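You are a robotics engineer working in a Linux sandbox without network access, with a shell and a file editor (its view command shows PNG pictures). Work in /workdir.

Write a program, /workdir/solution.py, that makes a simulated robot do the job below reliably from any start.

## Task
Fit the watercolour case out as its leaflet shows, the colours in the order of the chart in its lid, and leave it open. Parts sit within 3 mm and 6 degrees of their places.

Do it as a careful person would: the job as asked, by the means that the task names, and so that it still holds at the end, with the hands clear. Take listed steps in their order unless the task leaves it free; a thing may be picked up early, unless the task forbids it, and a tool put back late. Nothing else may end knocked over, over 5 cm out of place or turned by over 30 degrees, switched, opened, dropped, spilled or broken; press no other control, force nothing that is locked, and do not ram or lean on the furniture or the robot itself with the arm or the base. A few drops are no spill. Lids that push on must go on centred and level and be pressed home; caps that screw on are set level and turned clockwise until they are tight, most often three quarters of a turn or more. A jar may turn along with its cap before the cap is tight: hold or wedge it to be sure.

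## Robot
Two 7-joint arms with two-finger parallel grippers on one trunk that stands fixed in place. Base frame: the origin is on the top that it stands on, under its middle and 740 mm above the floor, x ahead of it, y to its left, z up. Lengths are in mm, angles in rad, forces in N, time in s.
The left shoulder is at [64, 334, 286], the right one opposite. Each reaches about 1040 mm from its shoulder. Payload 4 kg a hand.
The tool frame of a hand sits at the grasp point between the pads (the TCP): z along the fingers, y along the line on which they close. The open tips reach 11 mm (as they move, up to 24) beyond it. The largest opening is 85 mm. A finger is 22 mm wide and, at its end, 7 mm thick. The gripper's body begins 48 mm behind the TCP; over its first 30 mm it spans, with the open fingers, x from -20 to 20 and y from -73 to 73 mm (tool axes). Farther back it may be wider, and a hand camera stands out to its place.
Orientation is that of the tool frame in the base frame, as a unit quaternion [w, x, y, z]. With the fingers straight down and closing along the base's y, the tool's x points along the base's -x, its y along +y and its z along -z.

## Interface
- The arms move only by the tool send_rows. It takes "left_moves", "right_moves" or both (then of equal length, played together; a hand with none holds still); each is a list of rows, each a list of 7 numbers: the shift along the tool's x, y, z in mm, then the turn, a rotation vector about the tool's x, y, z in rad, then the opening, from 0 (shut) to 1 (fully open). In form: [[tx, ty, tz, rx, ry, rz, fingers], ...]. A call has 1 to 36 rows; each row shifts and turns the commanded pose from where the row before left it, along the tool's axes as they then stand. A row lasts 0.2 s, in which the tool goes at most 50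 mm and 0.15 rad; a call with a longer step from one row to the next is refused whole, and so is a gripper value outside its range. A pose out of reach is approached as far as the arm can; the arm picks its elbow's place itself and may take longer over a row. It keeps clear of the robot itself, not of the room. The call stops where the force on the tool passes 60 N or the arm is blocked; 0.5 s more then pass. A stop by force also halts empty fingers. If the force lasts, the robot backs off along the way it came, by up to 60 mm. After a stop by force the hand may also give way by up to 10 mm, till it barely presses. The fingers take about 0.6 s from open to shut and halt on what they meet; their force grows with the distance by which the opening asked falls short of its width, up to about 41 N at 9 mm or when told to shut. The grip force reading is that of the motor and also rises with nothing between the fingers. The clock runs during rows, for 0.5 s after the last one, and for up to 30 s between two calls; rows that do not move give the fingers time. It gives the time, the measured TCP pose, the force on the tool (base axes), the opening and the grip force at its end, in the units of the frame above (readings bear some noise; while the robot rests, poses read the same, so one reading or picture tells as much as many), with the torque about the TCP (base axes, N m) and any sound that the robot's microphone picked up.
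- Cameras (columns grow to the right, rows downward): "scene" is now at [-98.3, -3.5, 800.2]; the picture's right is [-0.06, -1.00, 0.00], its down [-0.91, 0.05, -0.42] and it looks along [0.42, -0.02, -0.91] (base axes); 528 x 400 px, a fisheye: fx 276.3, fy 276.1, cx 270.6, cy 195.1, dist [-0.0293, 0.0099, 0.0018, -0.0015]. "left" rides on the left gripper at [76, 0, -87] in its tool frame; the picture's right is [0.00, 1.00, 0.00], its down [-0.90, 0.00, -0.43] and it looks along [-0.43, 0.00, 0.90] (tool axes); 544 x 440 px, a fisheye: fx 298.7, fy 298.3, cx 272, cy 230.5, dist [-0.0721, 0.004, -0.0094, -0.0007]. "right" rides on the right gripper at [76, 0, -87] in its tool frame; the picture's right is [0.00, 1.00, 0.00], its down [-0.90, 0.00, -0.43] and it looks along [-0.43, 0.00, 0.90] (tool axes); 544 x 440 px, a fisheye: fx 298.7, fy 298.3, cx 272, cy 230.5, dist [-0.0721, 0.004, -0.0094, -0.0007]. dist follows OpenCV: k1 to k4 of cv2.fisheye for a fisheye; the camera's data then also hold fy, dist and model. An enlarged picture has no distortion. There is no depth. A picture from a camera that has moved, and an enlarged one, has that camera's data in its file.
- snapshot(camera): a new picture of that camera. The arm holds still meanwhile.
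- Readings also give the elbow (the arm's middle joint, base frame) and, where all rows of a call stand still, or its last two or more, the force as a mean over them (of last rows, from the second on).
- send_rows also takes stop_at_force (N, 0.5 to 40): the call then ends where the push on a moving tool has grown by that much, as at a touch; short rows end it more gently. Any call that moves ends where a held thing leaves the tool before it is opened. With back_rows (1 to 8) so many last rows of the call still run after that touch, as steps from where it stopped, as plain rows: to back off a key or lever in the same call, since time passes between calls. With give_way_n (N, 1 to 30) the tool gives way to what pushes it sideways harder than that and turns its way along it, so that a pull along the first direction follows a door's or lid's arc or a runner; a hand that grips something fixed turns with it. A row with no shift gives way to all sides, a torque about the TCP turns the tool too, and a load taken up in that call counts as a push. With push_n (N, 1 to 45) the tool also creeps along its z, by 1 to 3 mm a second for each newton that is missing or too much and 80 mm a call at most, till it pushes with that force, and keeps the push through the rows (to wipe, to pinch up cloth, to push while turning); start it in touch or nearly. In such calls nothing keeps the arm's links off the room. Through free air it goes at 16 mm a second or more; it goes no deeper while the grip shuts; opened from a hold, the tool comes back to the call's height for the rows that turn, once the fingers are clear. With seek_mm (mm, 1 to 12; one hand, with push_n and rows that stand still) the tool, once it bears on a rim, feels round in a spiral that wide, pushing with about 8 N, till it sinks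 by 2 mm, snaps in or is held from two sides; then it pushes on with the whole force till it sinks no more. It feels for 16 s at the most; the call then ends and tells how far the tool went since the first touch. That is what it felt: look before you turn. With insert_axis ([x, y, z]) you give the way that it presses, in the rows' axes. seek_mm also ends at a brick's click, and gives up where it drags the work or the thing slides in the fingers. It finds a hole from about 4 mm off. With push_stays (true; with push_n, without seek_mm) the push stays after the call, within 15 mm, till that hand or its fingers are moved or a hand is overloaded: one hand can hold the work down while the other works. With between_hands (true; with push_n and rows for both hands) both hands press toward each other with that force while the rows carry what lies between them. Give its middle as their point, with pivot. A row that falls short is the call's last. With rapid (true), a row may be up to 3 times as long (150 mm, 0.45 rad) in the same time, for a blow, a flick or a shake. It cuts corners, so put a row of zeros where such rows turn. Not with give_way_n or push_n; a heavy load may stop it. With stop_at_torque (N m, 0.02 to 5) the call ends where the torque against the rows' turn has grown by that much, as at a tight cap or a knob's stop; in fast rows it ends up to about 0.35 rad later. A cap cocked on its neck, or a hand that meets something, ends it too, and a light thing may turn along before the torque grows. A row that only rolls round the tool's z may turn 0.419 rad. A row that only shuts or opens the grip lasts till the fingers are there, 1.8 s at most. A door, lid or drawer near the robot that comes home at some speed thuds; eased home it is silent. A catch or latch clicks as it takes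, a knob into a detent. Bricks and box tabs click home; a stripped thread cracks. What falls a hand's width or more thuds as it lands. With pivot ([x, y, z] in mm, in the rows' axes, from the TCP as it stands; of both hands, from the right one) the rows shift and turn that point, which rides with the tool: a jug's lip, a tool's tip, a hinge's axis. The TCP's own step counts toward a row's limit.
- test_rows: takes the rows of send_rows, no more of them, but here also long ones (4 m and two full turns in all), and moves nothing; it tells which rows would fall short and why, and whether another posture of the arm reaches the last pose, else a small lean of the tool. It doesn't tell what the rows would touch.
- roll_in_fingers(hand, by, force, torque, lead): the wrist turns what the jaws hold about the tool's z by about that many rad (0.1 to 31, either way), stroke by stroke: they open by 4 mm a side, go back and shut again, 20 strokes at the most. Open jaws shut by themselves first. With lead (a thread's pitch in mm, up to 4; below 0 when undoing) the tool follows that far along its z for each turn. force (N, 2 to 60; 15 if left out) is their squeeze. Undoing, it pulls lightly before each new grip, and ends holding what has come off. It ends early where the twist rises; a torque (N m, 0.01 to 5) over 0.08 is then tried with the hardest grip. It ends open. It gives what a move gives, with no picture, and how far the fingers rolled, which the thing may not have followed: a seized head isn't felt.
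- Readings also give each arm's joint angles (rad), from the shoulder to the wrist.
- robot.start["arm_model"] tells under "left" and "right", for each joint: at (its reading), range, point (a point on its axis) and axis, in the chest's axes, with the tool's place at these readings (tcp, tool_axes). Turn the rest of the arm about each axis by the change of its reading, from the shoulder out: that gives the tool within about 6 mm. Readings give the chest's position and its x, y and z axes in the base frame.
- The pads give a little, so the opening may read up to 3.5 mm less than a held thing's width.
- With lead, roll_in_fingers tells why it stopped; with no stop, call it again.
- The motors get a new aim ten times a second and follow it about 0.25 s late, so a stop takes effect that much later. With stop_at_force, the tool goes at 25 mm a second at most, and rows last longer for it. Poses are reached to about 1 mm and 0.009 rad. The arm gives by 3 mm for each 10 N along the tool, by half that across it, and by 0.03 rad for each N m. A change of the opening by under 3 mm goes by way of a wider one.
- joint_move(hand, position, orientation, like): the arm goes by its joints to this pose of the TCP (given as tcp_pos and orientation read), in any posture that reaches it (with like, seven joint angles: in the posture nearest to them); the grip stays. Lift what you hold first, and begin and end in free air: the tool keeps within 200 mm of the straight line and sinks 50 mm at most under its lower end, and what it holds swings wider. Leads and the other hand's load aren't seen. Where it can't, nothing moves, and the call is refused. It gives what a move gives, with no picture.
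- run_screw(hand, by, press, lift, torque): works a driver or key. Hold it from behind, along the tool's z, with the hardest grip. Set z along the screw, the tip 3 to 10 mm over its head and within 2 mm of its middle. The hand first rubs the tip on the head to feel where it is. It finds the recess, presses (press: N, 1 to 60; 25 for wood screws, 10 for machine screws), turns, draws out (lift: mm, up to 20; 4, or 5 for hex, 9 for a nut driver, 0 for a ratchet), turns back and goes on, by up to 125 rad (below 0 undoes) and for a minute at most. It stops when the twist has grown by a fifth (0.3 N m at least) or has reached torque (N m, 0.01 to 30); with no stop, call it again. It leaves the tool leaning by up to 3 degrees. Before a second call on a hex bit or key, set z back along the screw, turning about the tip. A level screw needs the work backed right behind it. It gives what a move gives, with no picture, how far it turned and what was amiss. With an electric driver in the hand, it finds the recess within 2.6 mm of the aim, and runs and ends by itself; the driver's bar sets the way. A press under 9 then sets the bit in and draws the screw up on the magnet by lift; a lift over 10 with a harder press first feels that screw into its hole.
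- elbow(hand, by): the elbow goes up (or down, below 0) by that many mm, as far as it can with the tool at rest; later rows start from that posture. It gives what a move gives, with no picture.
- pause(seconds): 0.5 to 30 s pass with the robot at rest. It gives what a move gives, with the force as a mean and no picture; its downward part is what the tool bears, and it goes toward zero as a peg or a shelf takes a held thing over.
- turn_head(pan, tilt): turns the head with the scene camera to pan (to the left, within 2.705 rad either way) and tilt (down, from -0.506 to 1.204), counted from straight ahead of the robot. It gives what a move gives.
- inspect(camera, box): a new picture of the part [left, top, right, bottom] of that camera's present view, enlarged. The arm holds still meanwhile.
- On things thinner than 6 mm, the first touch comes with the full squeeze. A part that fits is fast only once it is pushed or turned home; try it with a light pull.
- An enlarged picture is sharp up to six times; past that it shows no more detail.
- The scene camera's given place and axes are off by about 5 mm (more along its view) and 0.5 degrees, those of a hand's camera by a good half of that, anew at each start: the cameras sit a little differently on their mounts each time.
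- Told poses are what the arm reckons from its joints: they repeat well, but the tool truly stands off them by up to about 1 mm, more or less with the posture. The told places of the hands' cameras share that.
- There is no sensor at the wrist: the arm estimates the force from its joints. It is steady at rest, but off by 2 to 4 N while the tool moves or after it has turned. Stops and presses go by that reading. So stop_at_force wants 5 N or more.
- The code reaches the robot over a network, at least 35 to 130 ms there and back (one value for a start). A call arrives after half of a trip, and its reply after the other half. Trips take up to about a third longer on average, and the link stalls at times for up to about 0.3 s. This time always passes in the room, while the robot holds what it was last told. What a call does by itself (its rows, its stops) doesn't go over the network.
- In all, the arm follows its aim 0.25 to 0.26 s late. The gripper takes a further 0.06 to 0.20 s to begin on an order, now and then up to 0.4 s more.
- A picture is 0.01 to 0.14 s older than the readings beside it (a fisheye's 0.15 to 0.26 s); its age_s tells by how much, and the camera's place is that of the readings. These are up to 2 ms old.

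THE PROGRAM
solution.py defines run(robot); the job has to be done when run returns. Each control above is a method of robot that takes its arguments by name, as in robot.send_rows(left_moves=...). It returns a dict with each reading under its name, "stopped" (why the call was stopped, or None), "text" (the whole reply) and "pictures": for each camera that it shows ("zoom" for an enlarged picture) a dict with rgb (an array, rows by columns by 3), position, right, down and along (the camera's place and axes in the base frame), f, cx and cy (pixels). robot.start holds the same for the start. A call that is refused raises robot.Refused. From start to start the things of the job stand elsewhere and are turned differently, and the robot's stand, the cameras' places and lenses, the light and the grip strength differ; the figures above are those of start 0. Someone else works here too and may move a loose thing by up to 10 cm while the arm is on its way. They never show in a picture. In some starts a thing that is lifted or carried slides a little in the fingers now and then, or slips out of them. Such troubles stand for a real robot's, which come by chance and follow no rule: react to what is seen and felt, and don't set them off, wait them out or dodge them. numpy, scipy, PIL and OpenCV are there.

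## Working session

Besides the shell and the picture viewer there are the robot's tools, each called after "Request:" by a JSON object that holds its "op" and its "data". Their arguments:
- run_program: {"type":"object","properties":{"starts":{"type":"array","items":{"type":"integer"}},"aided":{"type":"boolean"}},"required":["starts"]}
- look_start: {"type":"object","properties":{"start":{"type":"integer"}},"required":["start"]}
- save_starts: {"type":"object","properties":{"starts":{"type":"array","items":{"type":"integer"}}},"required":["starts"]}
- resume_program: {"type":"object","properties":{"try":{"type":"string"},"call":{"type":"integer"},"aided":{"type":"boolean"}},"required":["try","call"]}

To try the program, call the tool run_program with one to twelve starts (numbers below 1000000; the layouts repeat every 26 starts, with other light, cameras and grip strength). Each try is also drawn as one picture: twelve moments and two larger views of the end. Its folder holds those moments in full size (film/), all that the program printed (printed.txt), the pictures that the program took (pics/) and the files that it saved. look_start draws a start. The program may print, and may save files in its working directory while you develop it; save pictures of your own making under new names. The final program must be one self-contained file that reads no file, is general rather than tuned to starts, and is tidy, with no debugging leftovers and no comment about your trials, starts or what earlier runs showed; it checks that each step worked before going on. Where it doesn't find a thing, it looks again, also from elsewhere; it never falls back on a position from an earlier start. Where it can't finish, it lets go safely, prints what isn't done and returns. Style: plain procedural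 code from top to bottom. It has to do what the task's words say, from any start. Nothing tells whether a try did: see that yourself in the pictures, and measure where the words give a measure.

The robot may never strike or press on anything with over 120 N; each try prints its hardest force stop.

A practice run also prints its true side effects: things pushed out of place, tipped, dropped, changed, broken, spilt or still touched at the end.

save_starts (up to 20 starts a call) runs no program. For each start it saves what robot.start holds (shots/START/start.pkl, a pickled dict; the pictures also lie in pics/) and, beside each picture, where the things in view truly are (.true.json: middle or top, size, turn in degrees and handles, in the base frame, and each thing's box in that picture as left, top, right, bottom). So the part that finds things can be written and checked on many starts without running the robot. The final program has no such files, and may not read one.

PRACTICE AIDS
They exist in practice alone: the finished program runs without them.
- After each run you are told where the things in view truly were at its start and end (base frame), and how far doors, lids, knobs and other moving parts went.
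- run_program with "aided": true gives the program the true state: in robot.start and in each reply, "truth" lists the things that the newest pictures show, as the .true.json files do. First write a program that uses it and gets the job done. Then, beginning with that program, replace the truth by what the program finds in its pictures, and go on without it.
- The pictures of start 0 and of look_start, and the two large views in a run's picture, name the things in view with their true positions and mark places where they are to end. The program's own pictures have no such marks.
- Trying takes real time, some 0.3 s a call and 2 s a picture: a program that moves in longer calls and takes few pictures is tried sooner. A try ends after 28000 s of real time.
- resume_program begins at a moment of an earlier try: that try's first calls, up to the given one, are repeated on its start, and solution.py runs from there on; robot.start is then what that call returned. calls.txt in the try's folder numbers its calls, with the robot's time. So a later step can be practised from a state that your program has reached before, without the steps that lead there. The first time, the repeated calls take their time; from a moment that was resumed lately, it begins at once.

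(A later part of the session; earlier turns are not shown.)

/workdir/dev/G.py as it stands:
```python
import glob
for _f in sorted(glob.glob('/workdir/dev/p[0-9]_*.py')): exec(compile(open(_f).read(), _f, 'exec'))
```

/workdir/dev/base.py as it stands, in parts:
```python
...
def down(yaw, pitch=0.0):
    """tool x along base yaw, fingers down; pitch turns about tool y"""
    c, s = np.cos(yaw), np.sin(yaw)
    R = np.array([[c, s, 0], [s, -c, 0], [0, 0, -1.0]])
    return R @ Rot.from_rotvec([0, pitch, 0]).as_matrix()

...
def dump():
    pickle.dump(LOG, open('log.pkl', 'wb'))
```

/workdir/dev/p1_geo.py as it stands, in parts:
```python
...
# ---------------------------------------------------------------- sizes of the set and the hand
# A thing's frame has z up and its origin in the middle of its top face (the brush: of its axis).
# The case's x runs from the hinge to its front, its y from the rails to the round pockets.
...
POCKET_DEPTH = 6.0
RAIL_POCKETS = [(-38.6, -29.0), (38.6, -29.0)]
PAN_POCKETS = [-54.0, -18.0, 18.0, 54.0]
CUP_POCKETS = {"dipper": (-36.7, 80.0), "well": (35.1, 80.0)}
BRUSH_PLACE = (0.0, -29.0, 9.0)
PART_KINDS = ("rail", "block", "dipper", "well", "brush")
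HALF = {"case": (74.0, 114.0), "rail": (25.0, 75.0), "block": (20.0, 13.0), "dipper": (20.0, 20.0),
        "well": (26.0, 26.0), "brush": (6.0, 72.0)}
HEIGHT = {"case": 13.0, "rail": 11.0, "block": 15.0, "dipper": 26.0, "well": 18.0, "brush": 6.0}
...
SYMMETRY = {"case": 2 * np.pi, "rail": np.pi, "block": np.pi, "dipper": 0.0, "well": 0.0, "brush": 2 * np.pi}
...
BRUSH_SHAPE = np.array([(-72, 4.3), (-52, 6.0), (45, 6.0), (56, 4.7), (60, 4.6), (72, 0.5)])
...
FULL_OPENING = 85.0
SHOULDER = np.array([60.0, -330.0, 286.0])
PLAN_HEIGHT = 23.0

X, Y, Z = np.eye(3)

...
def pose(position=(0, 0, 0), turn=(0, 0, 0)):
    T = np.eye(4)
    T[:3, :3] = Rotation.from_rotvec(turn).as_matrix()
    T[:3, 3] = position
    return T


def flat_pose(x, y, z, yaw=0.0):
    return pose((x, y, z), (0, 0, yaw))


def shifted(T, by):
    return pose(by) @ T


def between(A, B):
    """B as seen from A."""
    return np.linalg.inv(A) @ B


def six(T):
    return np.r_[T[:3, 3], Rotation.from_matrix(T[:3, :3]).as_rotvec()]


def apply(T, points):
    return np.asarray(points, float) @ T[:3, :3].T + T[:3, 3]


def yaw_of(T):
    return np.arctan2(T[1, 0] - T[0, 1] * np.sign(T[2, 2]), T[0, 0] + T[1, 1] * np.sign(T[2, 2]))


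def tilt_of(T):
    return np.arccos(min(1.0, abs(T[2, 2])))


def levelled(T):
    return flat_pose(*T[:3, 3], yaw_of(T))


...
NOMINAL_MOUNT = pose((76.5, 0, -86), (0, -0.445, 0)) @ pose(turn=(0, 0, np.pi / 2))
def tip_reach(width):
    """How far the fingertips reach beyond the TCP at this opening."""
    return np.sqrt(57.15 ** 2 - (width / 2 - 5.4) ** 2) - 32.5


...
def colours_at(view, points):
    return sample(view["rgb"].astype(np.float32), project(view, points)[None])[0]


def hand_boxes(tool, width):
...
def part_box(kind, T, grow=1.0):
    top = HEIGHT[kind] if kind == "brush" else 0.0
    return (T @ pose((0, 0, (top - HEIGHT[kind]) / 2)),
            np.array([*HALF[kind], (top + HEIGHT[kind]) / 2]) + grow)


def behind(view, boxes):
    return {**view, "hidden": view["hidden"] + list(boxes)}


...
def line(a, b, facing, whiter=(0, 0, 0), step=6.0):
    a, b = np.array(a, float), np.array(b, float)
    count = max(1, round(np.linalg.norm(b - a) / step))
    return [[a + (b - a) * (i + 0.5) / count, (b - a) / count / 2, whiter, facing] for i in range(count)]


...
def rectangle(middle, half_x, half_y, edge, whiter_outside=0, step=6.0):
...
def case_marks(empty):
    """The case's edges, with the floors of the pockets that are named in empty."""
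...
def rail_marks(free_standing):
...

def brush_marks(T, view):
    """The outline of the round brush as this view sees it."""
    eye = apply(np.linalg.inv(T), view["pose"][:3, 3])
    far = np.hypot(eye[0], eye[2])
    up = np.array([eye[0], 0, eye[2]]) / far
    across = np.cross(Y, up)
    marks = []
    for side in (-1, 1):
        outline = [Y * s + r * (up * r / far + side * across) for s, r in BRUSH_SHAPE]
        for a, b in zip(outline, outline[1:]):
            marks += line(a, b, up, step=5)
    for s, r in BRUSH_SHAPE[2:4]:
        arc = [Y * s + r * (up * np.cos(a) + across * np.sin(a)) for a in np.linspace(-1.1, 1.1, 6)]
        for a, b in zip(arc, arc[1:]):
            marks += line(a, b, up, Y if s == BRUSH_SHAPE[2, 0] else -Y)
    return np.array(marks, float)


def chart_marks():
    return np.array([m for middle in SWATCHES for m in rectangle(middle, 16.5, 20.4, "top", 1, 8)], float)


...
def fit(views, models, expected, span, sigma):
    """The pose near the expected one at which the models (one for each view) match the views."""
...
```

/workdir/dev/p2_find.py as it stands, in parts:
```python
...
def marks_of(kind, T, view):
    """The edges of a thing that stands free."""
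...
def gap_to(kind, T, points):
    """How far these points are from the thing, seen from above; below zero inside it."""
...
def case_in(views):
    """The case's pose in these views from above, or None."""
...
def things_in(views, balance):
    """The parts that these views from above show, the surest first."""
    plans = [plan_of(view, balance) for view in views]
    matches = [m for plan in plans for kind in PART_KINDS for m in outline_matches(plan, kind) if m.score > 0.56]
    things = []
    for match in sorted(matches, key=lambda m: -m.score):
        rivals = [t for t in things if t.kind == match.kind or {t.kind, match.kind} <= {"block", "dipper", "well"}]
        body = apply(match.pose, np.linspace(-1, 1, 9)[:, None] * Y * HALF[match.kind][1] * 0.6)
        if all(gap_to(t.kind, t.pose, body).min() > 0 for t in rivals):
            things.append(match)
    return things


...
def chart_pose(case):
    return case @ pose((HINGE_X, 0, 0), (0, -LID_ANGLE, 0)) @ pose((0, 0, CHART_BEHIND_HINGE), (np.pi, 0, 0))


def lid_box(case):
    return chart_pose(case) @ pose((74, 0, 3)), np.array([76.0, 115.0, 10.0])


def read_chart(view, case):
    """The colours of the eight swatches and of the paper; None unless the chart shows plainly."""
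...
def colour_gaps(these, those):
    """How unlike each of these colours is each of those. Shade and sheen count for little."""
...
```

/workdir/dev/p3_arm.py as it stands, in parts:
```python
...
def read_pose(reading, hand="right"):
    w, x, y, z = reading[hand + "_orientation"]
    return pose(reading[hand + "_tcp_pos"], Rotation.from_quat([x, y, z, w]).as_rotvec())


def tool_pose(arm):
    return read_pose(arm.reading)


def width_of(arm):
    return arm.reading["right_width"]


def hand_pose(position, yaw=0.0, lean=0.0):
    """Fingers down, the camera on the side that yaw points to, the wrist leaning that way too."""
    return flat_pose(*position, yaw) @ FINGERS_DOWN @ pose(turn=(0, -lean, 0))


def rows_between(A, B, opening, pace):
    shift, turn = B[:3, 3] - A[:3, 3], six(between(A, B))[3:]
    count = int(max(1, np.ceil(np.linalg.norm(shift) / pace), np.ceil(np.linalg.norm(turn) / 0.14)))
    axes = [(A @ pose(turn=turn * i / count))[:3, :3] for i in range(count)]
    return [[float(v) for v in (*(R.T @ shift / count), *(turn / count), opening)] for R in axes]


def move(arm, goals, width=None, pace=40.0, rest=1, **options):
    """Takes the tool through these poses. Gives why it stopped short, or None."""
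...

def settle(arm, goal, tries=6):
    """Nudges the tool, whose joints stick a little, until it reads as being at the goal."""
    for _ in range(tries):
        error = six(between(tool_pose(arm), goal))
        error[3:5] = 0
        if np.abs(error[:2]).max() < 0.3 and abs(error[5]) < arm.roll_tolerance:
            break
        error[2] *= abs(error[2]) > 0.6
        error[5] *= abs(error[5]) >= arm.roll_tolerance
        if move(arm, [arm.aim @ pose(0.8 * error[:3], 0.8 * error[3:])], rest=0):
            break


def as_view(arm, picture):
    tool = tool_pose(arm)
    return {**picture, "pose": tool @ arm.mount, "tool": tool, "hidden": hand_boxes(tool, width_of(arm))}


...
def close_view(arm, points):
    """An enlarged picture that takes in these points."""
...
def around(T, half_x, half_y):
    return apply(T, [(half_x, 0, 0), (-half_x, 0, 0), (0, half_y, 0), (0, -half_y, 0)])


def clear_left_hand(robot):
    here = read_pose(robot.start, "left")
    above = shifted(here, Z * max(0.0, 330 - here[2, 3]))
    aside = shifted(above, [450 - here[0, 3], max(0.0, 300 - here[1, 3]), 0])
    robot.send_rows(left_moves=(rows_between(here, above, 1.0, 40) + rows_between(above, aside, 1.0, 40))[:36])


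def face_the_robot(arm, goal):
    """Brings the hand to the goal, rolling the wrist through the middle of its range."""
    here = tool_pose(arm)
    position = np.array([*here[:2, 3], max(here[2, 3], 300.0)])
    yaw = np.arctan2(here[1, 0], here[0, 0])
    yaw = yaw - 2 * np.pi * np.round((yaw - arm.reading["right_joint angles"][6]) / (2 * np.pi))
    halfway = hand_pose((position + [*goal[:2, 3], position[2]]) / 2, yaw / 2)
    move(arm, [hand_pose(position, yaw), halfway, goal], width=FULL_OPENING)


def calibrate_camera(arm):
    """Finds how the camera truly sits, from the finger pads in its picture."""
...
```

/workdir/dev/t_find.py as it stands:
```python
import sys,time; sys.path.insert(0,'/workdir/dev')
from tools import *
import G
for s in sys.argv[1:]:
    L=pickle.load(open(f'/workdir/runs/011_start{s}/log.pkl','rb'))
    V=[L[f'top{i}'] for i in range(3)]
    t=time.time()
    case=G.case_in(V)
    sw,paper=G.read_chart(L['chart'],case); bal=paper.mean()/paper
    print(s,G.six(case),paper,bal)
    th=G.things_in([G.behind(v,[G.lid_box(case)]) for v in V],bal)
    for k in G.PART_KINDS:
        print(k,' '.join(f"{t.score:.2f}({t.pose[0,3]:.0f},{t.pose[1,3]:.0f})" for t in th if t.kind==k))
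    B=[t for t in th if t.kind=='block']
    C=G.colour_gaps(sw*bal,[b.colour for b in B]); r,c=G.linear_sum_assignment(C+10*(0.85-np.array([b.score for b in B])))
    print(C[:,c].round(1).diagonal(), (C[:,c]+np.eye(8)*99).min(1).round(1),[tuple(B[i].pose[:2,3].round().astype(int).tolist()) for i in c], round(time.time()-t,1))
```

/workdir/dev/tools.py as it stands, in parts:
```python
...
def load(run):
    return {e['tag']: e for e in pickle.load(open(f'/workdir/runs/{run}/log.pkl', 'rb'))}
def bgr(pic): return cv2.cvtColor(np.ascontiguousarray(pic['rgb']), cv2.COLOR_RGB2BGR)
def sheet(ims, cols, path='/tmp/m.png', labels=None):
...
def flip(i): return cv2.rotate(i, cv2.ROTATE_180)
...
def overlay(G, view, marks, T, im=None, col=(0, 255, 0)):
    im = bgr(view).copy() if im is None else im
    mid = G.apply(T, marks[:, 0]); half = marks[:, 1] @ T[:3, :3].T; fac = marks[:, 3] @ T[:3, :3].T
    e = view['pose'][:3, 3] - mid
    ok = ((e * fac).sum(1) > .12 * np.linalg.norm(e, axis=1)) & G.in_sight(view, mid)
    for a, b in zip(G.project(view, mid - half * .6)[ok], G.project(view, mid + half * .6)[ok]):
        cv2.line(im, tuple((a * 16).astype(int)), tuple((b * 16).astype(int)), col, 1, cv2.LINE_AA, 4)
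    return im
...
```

```bash
cd /workdir/dev && python3 - <<'E'
p='/workdir/dev/p1_geo.py'; s=open(p).read()
s=s.replace('"brush": (6.0, 72.0)}','"brush": (72.0, 6.0)}')
s=s.replace("# A thing's frame has z up and its origin in the middle of its top face (the brush: of its axis).",
"# A thing's frame has z up and its origin in the middle of its top face (the brush: of its axis,\n# with x toward the tip). The fingers close along its y.")
a=s.index('def brush_marks'); b=s.index('def chart_marks')
s=s[:a]+'''def brush_marks(T, view):
    """The outline of the round brush as this view sees it."""
    eye = apply(np.linalg.inv(T), view["pose"][:3, 3]) * (Y + Z)
    far = np.linalg.norm(eye)
    up, across = eye / far, np.cross(X, eye / far)
    marks = []
    for side in (-1, 1):
        outline = [X * s + r * (up * r / far + side * across) for s, r in BRUSH_SHAPE]
        for a, b in zip(outline, outline[1:]):
            marks += line(a, b, up, step=5)
    for (s, r), whiter in zip(BRUSH_SHAPE[[0, 2, 3]], (0 * X, X, -X)):
        arc = [X * s + r * (up * np.cos(a) + across * np.sin(a)) for a in np.linspace(-1.1, 1.1, 6)]
        for a, b in zip(arc, arc[1:]):
            marks += line(a, b, up, whiter)
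    return np.array(marks, float)


'''+s[b:]
s=s.replace('''def chart_marks():''','''def marks_at(T, marks):
    return marks @ T[:3, :3].T + np.outer([1, 0, 0, 0], T[:3, 3])


def chart_marks():''')
s=s.replace('X, Y, Z = np.eye(3)','''# For each kind: the width that is gripped, how far the fingertips go below its origin, and the
# opening before and after. A rail is held by the two outer walls between its pockets.
GRIPS = {"rail": (80.8, 4.8, 85.0, 85.0), "block": (26.0, 7.5, 32.0, 30.0), "dipper": (40.0, 12.0, 48.0, 45.0),
         "well": (52.0, 9.0, 60.0, 57.0), "brush": (12.0, 4.0, 22.0, 16.0)}

X, Y, Z = np.eye(3)''')
open(p,'w').write(s)
p='/workdir/dev/p2_find.py'; s=open(p).read()
s=s.replace("body = apply(match.pose, np.linspace(-1, 1, 9)[:, None] * Y * HALF[match.kind][1] * 0.6)","body = apply(match.pose, np.linspace(-0.6, 0.6, 9)[:, None] * [*HALF[match.kind], 0])")
open(p,'w').write(s)
p='/workdir/dev/p3_arm.py'; s=open(p).read()
a=s.index('def settle'); b=s.index('def as_view')
s=s[:a]+'''def settle(arm, goal, point, roll_tolerance):
    """Takes the tool to the goal, then nudges its sticking joints until this point of it is there."""
    stopped = move(arm, [goal], pace=15.0)
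    for _ in range(7):
        tool = tool_pose(arm)
        shift = apply(goal, point) - apply(tool, point)
        roll = six(between(tool, goal))[5]
        if stopped or (np.abs(shift[:2]).max() < 0.25 and abs(roll) < roll_tolerance):
            break
        shift[2] *= abs(shift[2]) > 0.6
        roll *= abs(roll) >= roll_tolerance
        stopped = move(arm, [shifted(arm.aim, 0.7 * shift) @ pose(turn=0.7 * roll * Z)], rest=0)
    return stopped


def travel(arm, case, goal, width=None):
    """Goes to the goal without sinking below either end, keeping in front of the lid."""
    def in_front(T):
        return shifted(T, case[:3, 0] * max(0.0, 10 - between(case, T)[0, 3]))
    start, end = in_front(arm.aim), in_front(goal)
    turn = camera_side(end) - camera_side(start)
    halfway = pose(turn=Z * turn / 2) @ start
    halfway[:3, 3] = (start[:3, 3] + end[:3, 3]) / 2
    near = np.linalg.norm(goal[:2, 3] - arm.aim[:2, 3]) < 45 and abs(turn) < 0.3
    return move(arm, [goal] if near else [start, halfway, end, goal], width)


'''+s[b:]
s=s.replace('''def rows_between(A, B, opening, pace):''','''def camera_side(tool):
    return np.arctan2(tool[1, 0], tool[0, 0])


def rows_between(A, B, opening, pace):''')
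s=s.replace('''    yaw = np.arctan2(here[1, 0], here[0, 0])
''','''    yaw = camera_side(here)
''')
open(p,'w').write(s)
E
cat > p4_job.py <<'E'


# ---------------------------------------------------------------- the steps of the leaflet
def leaflet_steps():
    """Each step has its part's place in the case's frame, and where the part was last seen."""
    def step(name, kind, place, **more):
        return SimpleNamespace(name=name, kind=kind, place=place, seen=None, done=False, **more)
    rails = [step(name, "rail", flat_pose(*xy, HEIGHT["rail"] - POCKET_DEPTH))
             for name, xy in zip(("the rail by the hinge", "the front rail"), RAIL_POCKETS)]
    blocks = [step(f"colour {4 * row + i + 1} of the chart", "block",
                   shifted(rail.place, (0, y, HEIGHT["block"] - POCKET_DEPTH)), rail=rail, swatch=4 * row + i)
              for row, rail in enumerate(rails) for i, y in enumerate(PAN_POCKETS)]
    cups = [step("the " + kind, kind, flat_pose(*CUP_POCKETS[kind], HEIGHT[kind] - POCKET_DEPTH, yaw))
            for kind, yaw in (("dipper", 0.0), ("well", np.pi / 2))]
    return rails + blocks + cups + [step("the brush", "brush", flat_pose(*BRUSH_PLACE, np.pi / 2))]


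def views_from_above(arm, job, attempt):
    """Three views side by side over the work; each attempt takes them from somewhere else."""
    middle = np.array([SHOULDER[0] + 270, SHOULDER[1] + 25]) if job.case is None else job.case[:2, 3] + [15, 0]
    middle += [(0, 0), (70, -70), (30, 70), (140, 0)][attempt % 4]
    views = []
    for side in (-190, 0, 190):
        spot = hand_pose((middle[0], middle[1] + side, 240))
        if job.case is None:
            move(arm, [spot], FULL_OPENING)
        else:
            travel(arm, job.case, spot, FULL_OPENING)
        views.append(close_view(arm, around(flat_pose(middle[0] + 15, middle[1] + side, PLAN_HEIGHT), 170, 150)))
    return views


def look_at_chart(arm, job):
    for distance, height, lean in ((95, 260, 0.55), (130, 230, 0.7), (70, 280, 0.45)):
        travel(arm, job.case, hand_pose(apply(job.case, (distance, 0, 0)) * (X + Y) + height * Z, yaw_of(job.case), lean))
        chart = read_chart(close_view(arm, apply(chart_pose(job.case), [(x, y, 0) for x in (0, 150) for y in (-120, 120)])), job.case)
        if chart is not None:
            return chart
    return None


def survey(arm, job, attempt):
    """Finds the case, reads the chart if that is still to do, and finds the part for each open step."""
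    views = views_from_above(arm, job, attempt)
    case = case_in(views)
    if case is None:
        return
    job.case = case
    if job.swatches is None:
        chart = look_at_chart(arm, job)
        if chart is None:
            return
        job.balance = chart[1].mean() / chart[1]
        job.swatches, job.paper = chart[0] * job.balance, chart[1].mean()
    placed = [(step.kind, job.case @ step.place) for step in job.steps if step.done]
    things = [t for t in things_in([behind(view, [lid_box(case)]) for view in views], job.balance)
              if all(kind != t.kind or gap_to(kind, T, t.pose[:3, 3])[0] > -8 for kind, T in placed)]
    for kind in PART_KINDS:
        steps = [step for step in job.steps if step.kind == kind and not step.done]
        found = [t for t in things if t.kind == kind]
        cost = np.zeros((len(steps), len(found))) + [15 * (0.85 - t.score) for t in found]
        if kind == "block" and cost.size:
            cost += colour_gaps(job.swatches[[step.swatch for step in steps]], [t.colour for t in found])
        for step in steps:
            step.seen = None
        for i, j in zip(*linear_sum_assignment(np.minimum(cost, 5.0))):
            steps[i].seen = found[j].pose if cost[i, j] < 5.0 else None


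# ---------------------------------------------------------------- picking a part up
def room_at_lid(case, tool, width):
    lid, half = lid_box(case)
    boxes = hand_boxes(tool, width) + [(tool @ pose((0, 0, -150)), np.array([40, 40, 50])),
                                       (tool @ pose((70, 0, -95)), np.array([28, 25, 22]))]
    grid = np.stack(np.meshgrid(*[np.linspace(-1, 1, 7)] * 3), -1).reshape(-1, 3)
    points = np.concatenate([apply(between(lid, box), grid * size) for box, size in boxes])
    return (np.abs(points) - half).max(1).min()


def room_for_fingers(job, step, tool):
    width = GRIPS[step.kind][2]
    tips = apply(tool, [(x, side * (width / 2 + y), tip_reach(width))
                        for x in (-11, 0, 11) for side in (-1, 1) for y in (0, 6.6)])
    others = [("case", job.case)] + [(s.kind, job.case @ s.place if s.done else s.seen)
                                     for s in job.steps if s is not step and (s.done or s.seen is not None)]
    return min([gap_to(kind, T, tips).min() for kind, T in others if T[2, 3] > tips[:, 2].min() - 1], default=50)


def choose_grip(job, step):
    """The part's pose and the tool's pose in it that leave the most room, here and in the case."""
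    width, depth, opening, _ = GRIPS[step.kind]
    target = job.case @ step.place
    turns = np.arange(0, 2 * np.pi, np.pi if SYMMETRY[step.kind] else np.pi / 12)
    options = []
    for turn, lean in ((turn, lean) for turn in turns for lean in (0.07, 0.15, 0.25, -0.07, -0.2)):
        own, hands = (0.0, turn) if step.kind == "brush" else (turn, 0.0)
        part = step.seen @ pose(turn=own * Z)
        grip = hand_pose((0, 0, 6 * abs(lean) - depth), hands, lean) @ pose(-Z * tip_reach(width))
        tools = part @ grip, target @ grip
        wrist = min(np.linalg.norm(apply(tool, -WRIST_LENGTH * Z) - SHOULDER) for tool in tools)
        worth = (min(room_for_fingers(job, step, tools[0]), 4)
                 + min(*(room_at_lid(job.case, tool, opening) for tool in tools), 8)
                 + 2 * min(wrist - WRIST_FROM_SHOULDER, 0) - 30 * max(abs(camera_side(tools[0])) - 2.6, 0)
                 - 0.3 * abs(camera_side(tools[0]) - camera_side(tools[1])) - 5 * abs(lean - 0.07))
        options.append((worth, part, grip))
    return max(options, key=lambda option: option[0])[1:]


def has_its_colour(job, step, view, T):
    """Whether this block's paint, measured against its white rim, is most like its own swatch."""
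    paint = apply(T, [(x, y, 0) for x in np.linspace(-15, 15, 7) for y in np.linspace(-8, 8, 5)])
    rim = apply(T, np.array(rectangle((0, 0, 0), 19.4, 12.4, "top", step=3))[:, 0])
    white = np.percentile(colours_at(view, rim).mean(1), 70)
    colour = np.median(colours_at(view, paint), axis=0) * job.balance * job.paper / white
    gaps = colour_gaps(colour, job.swatches)[0]
    return gaps[step.swatch] < gaps.min() + 1.0


def sight_part(arm, job, step, rough):
    """The pose of a part that was seen about here, from close by; None if it isn't there."""
    half_x, half_y = HALF[step.kind]
    view = close_view(arm, around(rough, half_x + 16, half_y + 16))
    turn = 4 / max(half_x, half_y) if SYMMETRY[step.kind] else 0.0
    T, share = fit([view], [marks_of(step.kind, rough, view)], rough, (7, 7, 3, 0, 0, turn),
                   (5, 5, 1.5, 0.004, 0.004, max(turn, 1e-3)))
    if share < 0.6 or (step.kind == "block" and not has_its_colour(job, step, view, T)):
        return None
    return T


def carrying_height(job, kind, tool, part):
    """This pose of the tool, raised so that the part's underside clears all that is in the case."""
    return shifted(tool, Z * max(10.0, job.case[2, 3] + 28 + HEIGHT[kind] - part[2, 3]))


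def pick(arm, job, step):
    """Lifts the step's part. Gives its pose in the tool's frame, or None with an empty hand."""
    width, _, opening, _ = GRIPS[step.kind]
    rough, grip = choose_grip(job, step)
    travel(arm, job.case, carrying_height(job, step.kind, rough @ grip, rough), opening)
    part = sight_part(arm, job, step, rough)
    if part is None:
        return None
    step.seen, tool = part, part @ grip
    above = carrying_height(job, step.kind, tool, part)
    move(arm, [above], rest=0)
    settle(arm, shifted(tool, Z * (GRIPS[step.kind][1] + 9)), Z * tip_reach(width), 0.02)
    stopped = move(arm, [shifted(arm.aim, Z * (tool[2, 3] - tool_pose(arm)[2, 3]))], pace=4.0, stop_at_force=10.0)
    if not stopped:
        move(arm, [], max(width - 10, 0))
        held = between(tool_pose(arm), part)
        if -4.5 < width_of(arm) - width < 1.5:
            stopped = move(arm, [shifted(arm.aim, 8 * Z), above], pace=15.0)
            if not stopped and width_of(arm) > width - 4.5:
                return held
    move(arm, [], opening)
    move(arm, [shifted(arm.aim, Z * max(0.0, above[2, 3] - arm.aim[2, 3]))])
    return None


# ---------------------------------------------------------------- setting a part in its place
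def sight_place(job, step, view):
    """The pose in which this view shows the step's place; None if the case isn't where it was."""
    done = [s for s in job.steps if s.done and s is not step]
    rails = [s for s in done if s.kind == "rail"]
    posts = [(job.case @ pose((0, y, 6)), np.array([11.0, 5.0, 6.5])) for y in BRUSH_RESTS]
    view = behind(view, posts + [part_box(s.kind, job.case @ s.place) for s in done if s.kind != "rail"])
    empty = [name for name, s in zip((0, 1, "dipper", "well"), [s for s in job.steps if s.kind in ("rail", "dipper", "well")])
             if not s.done]
    views = [behind(view, [part_box("rail", job.case @ s.place, 0.2) for s in rails])] + [view] * len(rails)
    models = [case_marks(empty)] + [marks_at(s.place, rail_marks(False)) for s in rails]
    case, share = fit(views, models, job.case, (5, 5, 2, 0, 0, 0.02), (3, 3, 2, 0.003, 0.003, 0.02))
    if share < 0.5:
        return None
    job.case = flat_pose(*(case @ step.place)[:3, 3], yaw_of(case)) @ pose(-step.place[:3, 3])
    if step.kind != "block":
        return job.case @ step.place
    rail, _ = fit([view], [rail_marks(False)], job.case @ step.rail.place, np.zeros(6), (0.5, 0.5, 0.2, 0.002, 0.002, 0.005))
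    return levelled(rail @ between(step.rail.place, step.place))


def sight_held(step, view, held):
    """The part's pose in the tool's frame as this view shows it; None if it doesn't show."""
    expected = view["tool"] @ held
    marks = marks_of(step.kind, expected, view)
    part, share = fit([view], [marks], expected, (5, 1, 4, 0, 0.2, 0),
                      (2, 0.5, 1, 0.004, 0.03, 0.03 if SYMMETRY[step.kind] else 1e-3))
    return between(view["tool"], part) if share > 0.55 else None


def let_go(arm, job, step):
    """Takes the load off the part, opens the fingers and raises them clear of it."""
    move(arm, [shifted(arm.aim, Z * max(0.0, tool_pose(arm)[2, 3] - arm.aim[2, 3]))], rest=0)
    move(arm, [], GRIPS[step.kind][3])
    tip_height = arm.aim[2, 3] - tip_reach(GRIPS[step.kind][3])
    move(arm, [shifted(arm.aim, Z * 10), shifted(arm.aim, Z * max(12.0, job.case[2, 3] + 36 - tip_height))], pace=15.0)


def holds(arm, step):
    return width_of(arm) > GRIPS[step.kind][0] - 4.5


def put_back(arm, job, step, held):
    """Sets the held part down where it was picked up."""
    tool = step.seen @ np.linalg.inv(held)
    move(arm, [carrying_height(job, step.kind, arm.aim, arm.aim @ held)])
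    travel(arm, job.case, carrying_height(job, step.kind, tool, step.seen))
    move(arm, [shifted(tool, -3 * Z)], pace=3.0, stop_at_force=8.0)
    let_go(arm, job, step)


def set_in(arm, job, step, held):
    """Carries the held part to its place and lowers it in. Ends with an empty hand."""
    target = job.case @ step.place
    above = carrying_height(job, step.kind, target @ np.linalg.inv(held), target)
    stopped = travel(arm, job.case, above)
    for attempt in range(6):
        if not holds(arm, step):
            return False
        half_x, half_y = HALF[step.kind]
        view = close_view(arm, around(target, max(half_x + 10, 48), max(half_y + 10, 56)))
        now_held = sight_held(step, view, held)
        if now_held is None:
            break
        held = now_held
        target = sight_place(job, step, behind(view, [part_box(step.kind, view["tool"] @ held)]))
        if target is None:
            break
        seat, foot = target @ np.linalg.inv(held), apply(held, -HEIGHT[step.kind] * Z)
        rim = 9.0 if step.kind == "brush" else POCKET_DEPTH
        if attempt == 0:
            move(arm, [shifted(seat, Z * (arm.aim[2, 3] - seat[2, 3])), shifted(seat, Z * (rim + 5))], pace=15.0)
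            continue
        if settle(arm, shifted(seat, Z * (rim + 2)), foot, 0.25 / max(half_x, half_y) if SYMMETRY[step.kind] else 0.05):
            continue
        move(arm, [shifted(arm.aim, Z * (seat[2, 3] - 2.5 - tool_pose(arm)[2, 3]))], pace=1.5, stop_at_force=10.0)
        if tool_pose(arm)[2, 3] - seat[2, 3] < 1.8:
            let_go(arm, job, step)
            return True
        move(arm, [shifted(seat, Z * (rim + 5))], pace=10.0)
    if holds(arm, step):
        put_back(arm, job, step, held)
    return False


def sits_in_place(arm, job, step):
    """Looks from just above the step's place whether its part lies there, level and fully down."""
    target = job.case @ step.place
    half_x, half_y = HALF[step.kind]
    view = close_view(arm, around(target, max(half_x + 10, 48), max(half_y + 10, 56)))
    target = sight_place(job, step, behind(view, [part_box(step.kind, target)]))
    if target is None:
        return False
    marks = rail_marks(False) if step.kind == "rail" else marks_of(step.kind, target, view)
    marks = marks[marks[:, 0, 2] > POCKET_DEPTH - HEIGHT[step.kind] - 1.5] if step.kind != "brush" else marks
    part, share = fit([view], [marks], target, (3, 3, 3, 0, 0, 0), (2, 2, 2, 0.03, 0.03, 0.05 if SYMMETRY[step.kind] else 1e-3))
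    off = six(between(target, part))
    return share > 0.55 and np.abs(off[:3]).max() < 2.5 and np.abs(off[3:]).max() < 0.08


def run(robot):
    arm = SimpleNamespace(robot=robot, reading=robot.start, aim=read_pose(robot.start), opening=1.0, mount=NOMINAL_MOUNT)
    job = SimpleNamespace(steps=leaflet_steps(), case=None, swatches=None)
    clear_left_hand(robot)
    face_the_robot(arm, hand_pose((SHOULDER[0] + 270, SHOULDER[1] - 165, 240)))
    calibrate_camera(arm)
    for step in job.steps:
        for attempt in range(5):
            if step.seen is None:
                survey(arm, job, attempt // 2)
            held = pick(arm, job, step) if step.seen is not None else None
            if held is not None and set_in(arm, job, step, held):
                step.done = sits_in_place(arm, job, step)
            if step.done:
                break
            step.seen = None
        if not step.done:
            break
    travel(arm, job.case, hand_pose((330, -330, 240)), FULL_OPENING)
    print("Not done:", [step.name for step in job.steps if not step.done])
E
python3 - <<'E'
p='/workdir/dev/p1_geo.py'; s=open(p).read()
s=s.replace('BRUSH_PLACE = (0.0, -29.0, 9.0)\n','BRUSH_PLACE = (0.0, -29.0, 9.0)\nBRUSH_RESTS = (-65.0, 7.0)\n')
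s=s.replace('SHOULDER = np.array([60.0, -330.0, 286.0])\n','SHOULDER = np.array([60.0, -330.0, 286.0])\nWRIST_LENGTH = 310.0\nWRIST_FROM_SHOULDER = 250.0\n')
open(p,'w').write(s)
E
cat > tail_log.py <<'E'


# ---- dev logging
import pickle, time, sys, traceback
np.set_printoptions(suppress=True, linewidth=200, precision=2)
_LOG = []
_out = open('trace.txt', 'w')
def _say(*a):
    print(*a, file=_out, flush=True)
def _wrap(name, show):
    f = globals()[name]
    def g(*a, **k):
        r = f(*a, **k)
        try: show(r, *a, **k)
        except Exception: _say(traceback.format_exc())
        return r
    globals()[name] = g
def _s6(T): 
    return None if T is None else np.r_[T[:3, 3], six(levelled(T))[5] * 57.3, tilt_of(T) * 57.3].round(2)
def _fit(r, views, models, expected, span, sigma):
    who = sys._getframe(2).f_code.co_name
    _LOG.append(dict(who=who, views=views, models=models, expected=expected, span=span, sigma=sigma, T=r[0], share=r[1]))
    d = six(between(expected, r[0])); d[3:] *= 57.3
    _say(f'   fit#{len(_LOG) - 1} {who} share {r[1]:.2f} d', d)
_wrap('fit', _fit)
_calls = [0]
def _move(r, arm, goals, width=None, pace=40.0, rest=1, **o):
    t = arm.reading.get('text', '')
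    snd = [l for l in t.splitlines() if 'sound' in l.lower() or 'heard' in l.lower()]
    if r or o or snd or not goals:
        _say('   move', sys._getframe(2).f_code.co_name, 't', arm.reading['clock'], 'stopped', r, o, 'tcp', np.array(arm.reading['right_tcp_pos']), 'lag', tool_pose(arm)[:3, 3] - arm.aim[:3, 3], 'F', np.array(arm.reading['right_force']), 'w', width_of(arm), snd)
_wrap('move', _move)
_wrap('settle', lambda r, arm, goal, point, tol: _say('   settle', apply(goal, point) - apply(tool_pose(arm), point), round(six(between(tool_pose(arm), goal))[5], 4), 'F', np.array(arm.reading['right_force'])))
_wrap('survey', lambda r, arm, job, n: _say('SURVEY', n, _s6(job.case), [None if s.seen is None else s.seen[:3, 3].round().astype(int).tolist() for s in job.steps if not s.done]))
_wrap('views_from_above', lambda r, *a: _LOG.append(dict(who='above', views=r)))
_wrap('choose_grip', lambda r, job, step: _say(step.name, 'grip yaw', round(camera_side(r[0] @ r[1]) * 57.3), 'lean', round(-np.arcsin(r[1][2, 0]), 2)))
_wrap('sight_part', lambda r, *a: _say('  part', _s6(r)))
_wrap('sight_place', lambda r, *a: _say('  place', _s6(r)))
_wrap('pick', lambda r, arm, job, step: r is None and print('pick failed', step.name, arm.reading['clock']))
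_wrap('set_in', lambda r, arm, job, step, held: (_say('  set_in', r), r or print('set_in failed', step.name, arm.reading['clock'])))
_wrap('sits_in_place', lambda r, arm, job, step: (_say('  sits', r), r or print('check failed', step.name, arm.reading['clock'])))
_run = run
def run(robot):
    try:
        _run(robot)
    finally:
        pickle.dump(_LOG, open('log.pkl', 'wb'))
E
cat > build.sh <<'E'
#!/bin/sh
# build.sh [dev]: writes /workdir/solution.py from the parts (dev: with the logging tail)
cd /workdir/dev && cat p[0-9]_*.py > ../solution.py
[ "$1" = dev ] && cat tail_log.py >> ../solution.py
python3 -m py_compile ../solution.py && wc -l ../solution.py; rm -rf ../__pycache__
E
chmod +x build.sh; ./build.sh dev; python3 t_find.py 4 && python3 - <<'E'
import sys; sys.path.insert(0,'/workdir/dev')
from tools import *
import G, time
from types import SimpleNamespace as N
job=N(steps=G.leaflet_steps(),case=G.flat_pose(316,-330,22))
P=[(466,-425,20,0),(466,-235,20,0),(391,-80,24,0),(311,-500,24,.1),(311,-160,24,-.1),(391,-580,24,0),(311,-580,24,0),(391,-160,24,0),(391,-500,24,0),(311,-80,24,0),(231,-80,35,0),(231,-160,27,0),(236,-545,23,np.pi/2)]
for dy in (0,50):
  job=N(steps=G.leaflet_steps(),case=G.flat_pose(316,-330+dy,22))
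  for s,p in zip(job.steps,P): s.seen=G.flat_pose(p[0],p[1]+dy,*p[2:])
  for s in job.steps:
    t=time.time(); part,grip=G.choose_grip(job,s); tool=part@grip; t2=job.case@s.place@grip
    print(s.name, round(G.camera_side(tool)*57.3), round(-np.arcsin(grip[2,0]),2), 'lid',round(G.room_at_lid(job.case,tool,40)),round(G.room_at_lid(job.case,t2,40)),'wrist',[round(np.linalg.norm(G.apply(x,-310*G.Z)-G.SHOULDER)) for x in (tool,t2)],round(time.time()-t,2))
    s.done=True
E
```

```text
953 ../solution.py
4 [ 317.496 -279.671   21.659    0.       0.       0.001] [212.667 222.92  230.051] [1.043 0.995 0.964]
rail 0.75(466,-375) 0.75(466,-185)
block 0.84(392,-449) 0.84(392,-110) 0.84(313,-110) 0.84(313,-529) 0.83(313,-30) 0.81(313,-449) 0.80(391,-530) 0.79(393,-30) 0.61(274,117) 0.60(318,-259) 0.60(318,-297) 0.59(320,-375)
dipper 0.80(232,-30)
well 0.80(233,-110)
brush 0.73(237,-497)
[0.4 0.4 0.5 0.1 0.4 0.4 0.2 1. ] [2.2 2.2 2.5 2.6 3.3 3.  8.2 3. ] [(393, -30), (313, -449), (313, -110), (391, -530), (313, -529), (392, -110), (392, -449), (313, -30)] 4.2
the rail by the hinge 0 0.15 lid 199 19 wrist [467, 273] 0.01
the front rail 0 0.07 lid 199 94 wrist [442, 324] 0.01
colour 1 of the chart 0 0.07 lid 131 24 wrist [438, 266] 0.01
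colour 2 of the chart 6 0.07 lid 51 24 wrist [328, 257] 0.01
colour 3 of the chart -6 0.07 lid 51 24 wrist [328, 253] 0.01
colour 4 of the chart 0 0.07 lid 131 24 wrist [438, 254] 0.01
colour 5 of the chart 0 0.07 lid 67 99 wrist [377, 337] 0.01
colour 6 of the chart 0 0.07 lid 131 99 wrist [398, 330] 0.01
colour 7 of the chart 0 0.07 lid 131 99 wrist [398, 327] 0.01
colour 8 of the chart 0 0.07 lid 67 99 wrist [377, 328] 0.01
the dipper 0 0.07 lid 60 26 wrist [324, 267] 0.16
the well 90 0.07 lid 24 50 wrist [265, 317] 0.16
the brush -90 0.07 lid 69 17 wrist [304, 272] 0.01
the rail by the hinge 0 0.15 lid 199 19 wrist [459, 272] 0.01
the front rail 0 0.07 lid 199 94 wrist [455, 323] 0.01
colour 1 of the chart 0 0.07 lid 131 24 wrist [469, 255] 0.01
colour 2 of the chart 6 0.07 lid 51 24 wrist [305, 253] 0.01
colour 3 of the chart -6 0.07 lid 51 24 wrist [356, 256] 0.01
colour 4 of the chart 0 0.07 lid 131 24 wrist [412, 263] 0.01
colour 5 of the chart 0 0.07 lid 67 99 wrist [346, 329] 0.01
colour 6 of the chart 0 0.07 lid 131 99 wrist [422, 327] 0.01
colour 7 of the chart 0 0.07 lid 131 99 wrist [380, 329] 0.01
colour 8 of the chart 0 0.07 lid 67 99 wrist [412, 335] 0.01
the dipper 0 0.07 lid 60 26 wrist [364, 286] 0.15
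the well 90 0.07 lid 24 50 wrist [304, 336] 0.15
the brush -90 0.07 lid 69 17 wrist [266, 267] 0.01
```

Request:
{"op": "run_program", "data": {"starts": [0]}}

```text
start 0: the program ran to its end; ended at 237 s after 189 calls; force stops 3, the hardest at 67 N; side effects: none; picture: runs/012_start0/film.png
truly, at the start (base frame, mm): pan rail middle [466.0, -425.0, 15.0], turned 90.0 degrees; pan rail middle [466.0, -235.0, 15.0], turned 90.0 degrees; watercolour block middle [391.0, -80.0, 17.0], turned 90.0 degrees; watercolour block middle [311.0, -500.0, 17.0], turned 96.0 degrees; watercolour block middle [311.0, -160.0, 17.0], turned 85.0 degrees; watercolour block middle [391.0, -580.0, 17.0], turned 88.0 degrees; watercolour block middle [311.0, -580.0, 17.0], turned 97.0 degrees; watercolour block middle [391.0, -160.0, 17.0], turned 86.0 degrees; watercolour block middle [391.0, -500.0, 17.0], turned 86.0 degrees; watercolour block middle [311.0, -80.0, 17.0], turned 97.0 degrees; mixing well middle [231.0, -160.0, 18.0], turned 90.0 degrees; brass dipper middle [231.0, -80.0, 22.0], turned 90.0 degrees; travel brush middle [236.0, -545.0, 23.0], turned 90.0 degrees; painting t-shirt middle [362.0, -774.0, 38.0], its own corners (two of the hem, then the upper outer ends) [[370.0, -854.0, 6.0], [359.0, -782.0, 5.0], [460.0, -725.0, 5.0], [286.0, -829.0, 5.0]], the middle of its top edge [386.0, -686.0, 12.0], 20% lying open; basket middle [371.0, -778.0, 35.0], turned 0.0 degrees; paint box board middle [351.0, -330.0, 13.0], turned 90.0 degrees
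truly, at the end (base frame, mm): pan rail middle [275.0, -365.0, 24.0], turned 90.0 degrees; pan rail middle [376.0, -318.0, 28.0], turned 90.0 degrees; watercolour block middle [391.0, -80.0, 17.0], turned 90.0 degrees; watercolour block middle [311.0, -500.0, 17.0], turned 96.0 degrees; watercolour block middle [311.0, -160.0, 17.0], turned 85.0 degrees; watercolour block middle [391.0, -580.0, 17.0], turned 88.0 degrees; watercolour block middle [311.0, -580.0, 17.0], turned 97.0 degrees; watercolour block middle [391.0, -160.0, 17.0], turned 86.0 degrees; watercolour block middle [391.0, -500.0, 17.0], turned 86.0 degrees; watercolour block middle [311.0, -80.0, 17.0], turned 97.0 degrees; mixing well middle [231.0, -160.0, 18.0], turned 90.0 degrees; brass dipper middle [231.0, -80.0, 22.0], turned 90.0 degrees; travel brush middle [236.0, -545.0, 23.0], turned 90.0 degrees; watercolour case lid middle [204.0, -336.0, 89.0], turned to 105.0 degrees (shut 0.0, open 105.0); watercolour case middle [315.0, -336.0, 22.0], turned 90.0 degrees; paint box board middle [351.0, -330.0, 13.0], turned 90.0 degrees
truly, parts that move: watercolour case lid turns from 0 (shut) to 105 (open) degrees: 105 at the start, 105 to 105 on the way, 105 at the end
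set_in failed the rail by the hinge 46.7
set_in failed the rail by the hinge 87.0
set_in failed the rail by the hinge 125.4
set_in failed the rail by the hinge 205.1
set_in failed the rail by the hinge 234.5
Not done: ['the rail by the hinge', 'the front rail', 'colour 1 of the chart', 'colour 2 of the chart', 'colour 3 of the chart', 'colour 4 of the chart', 'colour 5 of the chart', 'colour 6 of the chart', 'colour 7 of the chart', 'colour 8 of the chart', 'the dipper', 'the well', 'the brush']
```

```bash
cd /workdir/runs/012_start0 && cut -c1-230 trace.txt | head -70
```

```text
   fit#0 calibrate_camera share 0.94 d [ 2.04  0.39  3.15  0.19 -0.09 -0.11]
   fit#2 case_in share 0.91 d [ 0.01 -0.36 -0.76  0.11 -0.19  0.06]
   fit#3 read_chart share 1.00 d [ 0.42 -0.08 -0.48 -0.13  0.02 -0.02]
SURVEY 0 [ 316.89 -329.25   21.24    0.06    0.  ] [[465, -426, 20], [464, -234, 20], [391, -80, 24], [311, -498, 24], [311, -157, 24], [390, -581, 24], [311, -579, 24], [391, -159, 24], [390, -501, 24], [311, -80, 24], [232, -79,
the rail by the hinge grip yaw -1 lean 0.15
   fit#4 sight_part share 0.90 d [ 1.42  1.74  0.06  0.07 -0.02  0.55]
  part [ 466.38 -424.67   20.06   -0.04    0.08]
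   settle [ 0.13 -0.01 -0.01] 0.0048 F [ 2.  -3.1 -6.2]
   move pick t 30.0 stopped None {'stop_at_force': 10.0} tcp [ 467.9 -424.8   29. ] lag [-0.78  0.16  0.31] F [-0.8  0.4  1.8] w 85.2 []
   move pick t 31.0 stopped None {} tcp [ 468.1 -424.9   29.4] lag [-0.58  0.06  0.71] F [-0.7  0.2  2. ] w 81.3 []
   fit#5 sight_held share 0.81 d [ 0.13 -0.11 -1.43  0.16 -1.63  0.18]
   fit#6 sight_place share 0.96 d [-0.17 -0.41  0.27 -0.01 -0.01 -0.11]
  place [ 278.09 -358.62   26.51   -0.06    0.  ]
   fit#7 sight_held share 0.54 d [ 4.51 -0.16 -0.23  0.    6.21 -0.31]
   move put_back t 43.5 stopped stopped in row 16 (right hand): the force on the tool changed by as much as was asked; the commanded pose now lies on the row's line, as far along as the tool got {'stop_at_force': 8.0} tcp [ 468.  
   move let_go t 45.4 stopped None {} tcp [ 468.  -424.5   30.9] lag [0. 0. 0.] F [0.9 0.7 1.9] w 85.2 []
  set_in False
   fit#9 case_in share 0.89 d [-0.69  0.35 -0.55  0.13 -0.21 -0.01]
SURVEY 0 [ 316.98 -329.53   21.45   -0.01    0.  ] [[464, -425, 20], [464, -233, 20], [390, -80, 24], [312, -500, 24], [312, -160, 24], [390, -580, 24], [312, -580, 24], [392, -160, 24], [392, -499, 24], [312, -80, 24], [233, -80,
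the rail by the hinge grip yaw -1 lean 0.15
   fit#10 sight_part share 0.90 d [ 1.98  1.01  0.02 -0.01 -0.07  0.72]
  part [ 466.37 -423.99   20.02    0.13    0.07]
   settle [-0.13  0.26 -0.04] -0.0045 F [0.7 0.3 1.4]
   move pick t 70.9 stopped None {'stop_at_force': 10.0} tcp [ 468.  -424.2   29.1] lag [-0.34  0.39  0.02] F [0.7 0.4 0.7] w 85.2 []
   move pick t 71.9 stopped None {} tcp [ 468.1 -424.2   29.5] lag [-0.24  0.39  0.42] F [0.9 0.1 1.3] w 81.3 []
   fit#11 sight_held share 0.80 d [-0.35 -0.34 -1.5  -0.11 -2.45 -0.2 ]
   fit#12 sight_place share 0.97 d [-0.36 -0.3   0.12 -0.   -0.02 -0.05]
  place [ 277.99 -358.8    26.56   -0.06    0.  ]
   fit#13 sight_held share 0.56 d [ 4.11  0.14 -0.43 -0.03  8.32 -0.03]
   fit#14 sight_place share 0.97 d [-0.43 -0.   -0.32  0.01  0.01  0.07]
  place [ 277.59 -358.84   26.25    0.01    0.  ]
   settle [ 0.74 -0.77 -0.29] -0.0 F [ 0.4 -1.1 -1.4]
   move set_in t 86.0 stopped stopped in row 5 (right hand): the force on the tool changed by as much as was asked; the commanded pose now lies on the row's line, as far along as the tool got {'stop_at_force': 10.0} tcp [ 275.6 -3
   move set_in t 87.0 stopped stopped in row 2 (right hand): the held thing left the tool; the commanded pose is now the measured one {} tcp [ 274.3 -360.2   46.8] lag [0. 0. 0.] F [ 0.2  1.2 -0.3] w 71.1 []
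  set_in False
   fit#16 case_in share 0.88 d [ 1.12 -0.44 -0.3   0.18  0.18  0.37]
SURVEY 1 [ 315.53 -333.19   21.7    -0.3     0.  ] [[465, -235, 20], [269, -362, 20], [391, -81, 24], [312, -498, 24], [312, -159, 24], [392, -581, 24], [312, -581, 24], [391, -160, 24], [391, -498, 24], [311, -79, 24], None, None
the rail by the hinge grip yaw 0 lean 0.15
   fit#17 sight_part share 0.91 d [ 1.7   0.18  0.03  0.07 -0.11 -0.03]
  part [ 466.53 -234.4    20.03   -0.03    0.13]
   settle [-0.14 -0.07  0.26] 0.0021 F [-0.1  0.6  0.9]
   move pick t 107.8 stopped None {'stop_at_force': 10.0} tcp [ 469.  -234.2   28.3] lag [-0.02  0.91 -0.63] F [-0.6  1.   1.8] w 85.2 []
   move pick t 109.0 stopped None {} tcp [ 469.1 -234.3   28.6] lag [ 0.08  0.81 -0.33] F [-0.3  1.1  1.6] w 81.3 []
   fit#18 sight_held share 0.75 d [-0.07  0.08 -0.23  0.01 -0.33 -0.23]
   fit#19 sight_place share 0.91 d [ 0.78 -0.42 -0.12 -0.01 -0.03  0.05]
  place [ 277.58 -362.45   26.56   -0.25    0.  ]
   fit#20 sight_held share 0.53 d [ 5.37  0.01  1.42  0.02 12.72  0.2 ]
   move put_back t 122.2 stopped stopped in row 16 (right hand): the force on the tool changed by as much as was asked; the commanded pose now lies on the row's line, as far along as the tool got {'stop_at_force': 8.0} tcp [ 470.4
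   move let_go t 124.0 stopped None {} tcp [ 470.5 -234.9   30.3] lag [0.1 0.  0. ] F [0.8 1.3 1.3] w 85.2 []
  set_in False
   fit#22 case_in share 0.82 d [ 0.49  0.75 -0.03 -0.07  0.26  0.5 ]
SURVEY 1 [ 316.68 -333.76   21.97   -0.16    0.  ] [[467, -235, 20], [271, -362, 20], [392, -79, 24], [311, -498, 24], [312, -159, 24], [391, -580, 24], [313, -580, 24], [392, -159, 24], [391, -498, 24], [312, -79, 24], None, None
the rail by the hinge grip yaw 0 lean 0.15
   fit#23 sight_part share 0.91 d [ 0.61 -0.25  0.08  0.05 -0.08  0.02]
  part [ 467.83 -234.91   20.08    0.02    0.09]
   settle [-0.12  0.16  0.12] -0.0064 F [-0.2  0.9  1.5]
   move pick t 147.4 stopped None {'stop_at_force': 10.0} tcp [ 470.2 -235.1   28.5] lag [ 0.48  0.42 -0.33] F [-0.2  0.6  0.8] w 85.2 []
   move pick t 148.6 stopped None {} tcp [ 470.4 -235.1   28.8] lag [ 0.68  0.42 -0.03] F [0.2 0.6 1.4] w 81.3 []
   fit#24 sight_held share 0.76 d [-0.29 -0.14 -0.12  0.04 -0.25 -0.28]
   fit#25 sight_place share 0.93 d [-0.64  0.34 -0.32 -0.   -0.04  0.02]
  place [ 277.36 -362.33   26.63   -0.14    0.  ]
   fit#26 sight_held share 0.70 d [ 4.38  0.05  1.32  0.09 15.48  0.  ]
   fit#27 sight_place share 0.97 d [-0.31  0.    0.02  0.    0.   -0.09]
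  place [ 277.01 -362.27   26.65   -0.23    0.  ]
   move settle t 160.7 stopped stopped in row 1 (right hand): the force on the tool passed its limit at 66 N (the readings are from after the stop); the commanded pose is now the measured one {} tcp [ 278. -361.   47.] lag [0. 0. 
   settle [-1.49 -1.38 -5.19] -0.0003 F [-0.2  1.6  5. ]
   fit#28 sight_held share 0.70 d [-3.8  -0.02 -0.04 -0.01 -1.2   0.06]
   fit#29 sight_place share 0.97 d [ 0.1   0.1  -1.52  0.02 -0.04  0.03]
  place [ 277.12 -362.19   25.09   -0.19    0.  ]
   move settle t 167.7 stopped stopped in row 1 (right hand): the force on the tool passed its limit at 67 N (the readings are from after the stop); the commanded pose is now the measured one {} tcp [ 282.8 -362.    46.6] lag [0. 
```

```bash
cd /workdir/dev && cat > show.py <<'E'
"""show.py RUN fit#... : overlays of logged fits -> /tmp/m.png"""
import sys; sys.path.insert(0,'/workdir/dev')
from tools import *
import G
L=pickle.load(open(f'/workdir/runs/{sys.argv[1]}/log.pkl','rb'))
ims=[];lab=[]
for a in sys.argv[2:]:
    raw=a.endswith('r'); ids=[int(x) for x in a.rstrip('r').split('+')]
    e=L[ids[0]]
    if e['who']=='above':
        for v in e['views']: ims.append(flip(bgr(v))); lab.append(a)
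        continue
    im=bgr(e['views'][0]).copy()
    for k,col in zip(ids,((0,255,0),(255,255,0),(255,0,255))):
        e=L[k]
        if not raw:
            for v,m in zip(e['views'],e['models']): overlay(G,v,m,e['T'],im,col)
    ims.append(flip(im)); lab.append(f"{a} {e['who']} {e['share']:.2f}")
sheet(ims,min(3,len(ims)),labels=lab)
E
python3 show.py 012_start0 4 5+6 7 7r 13+14 26+27
```

```text
(no output)
```

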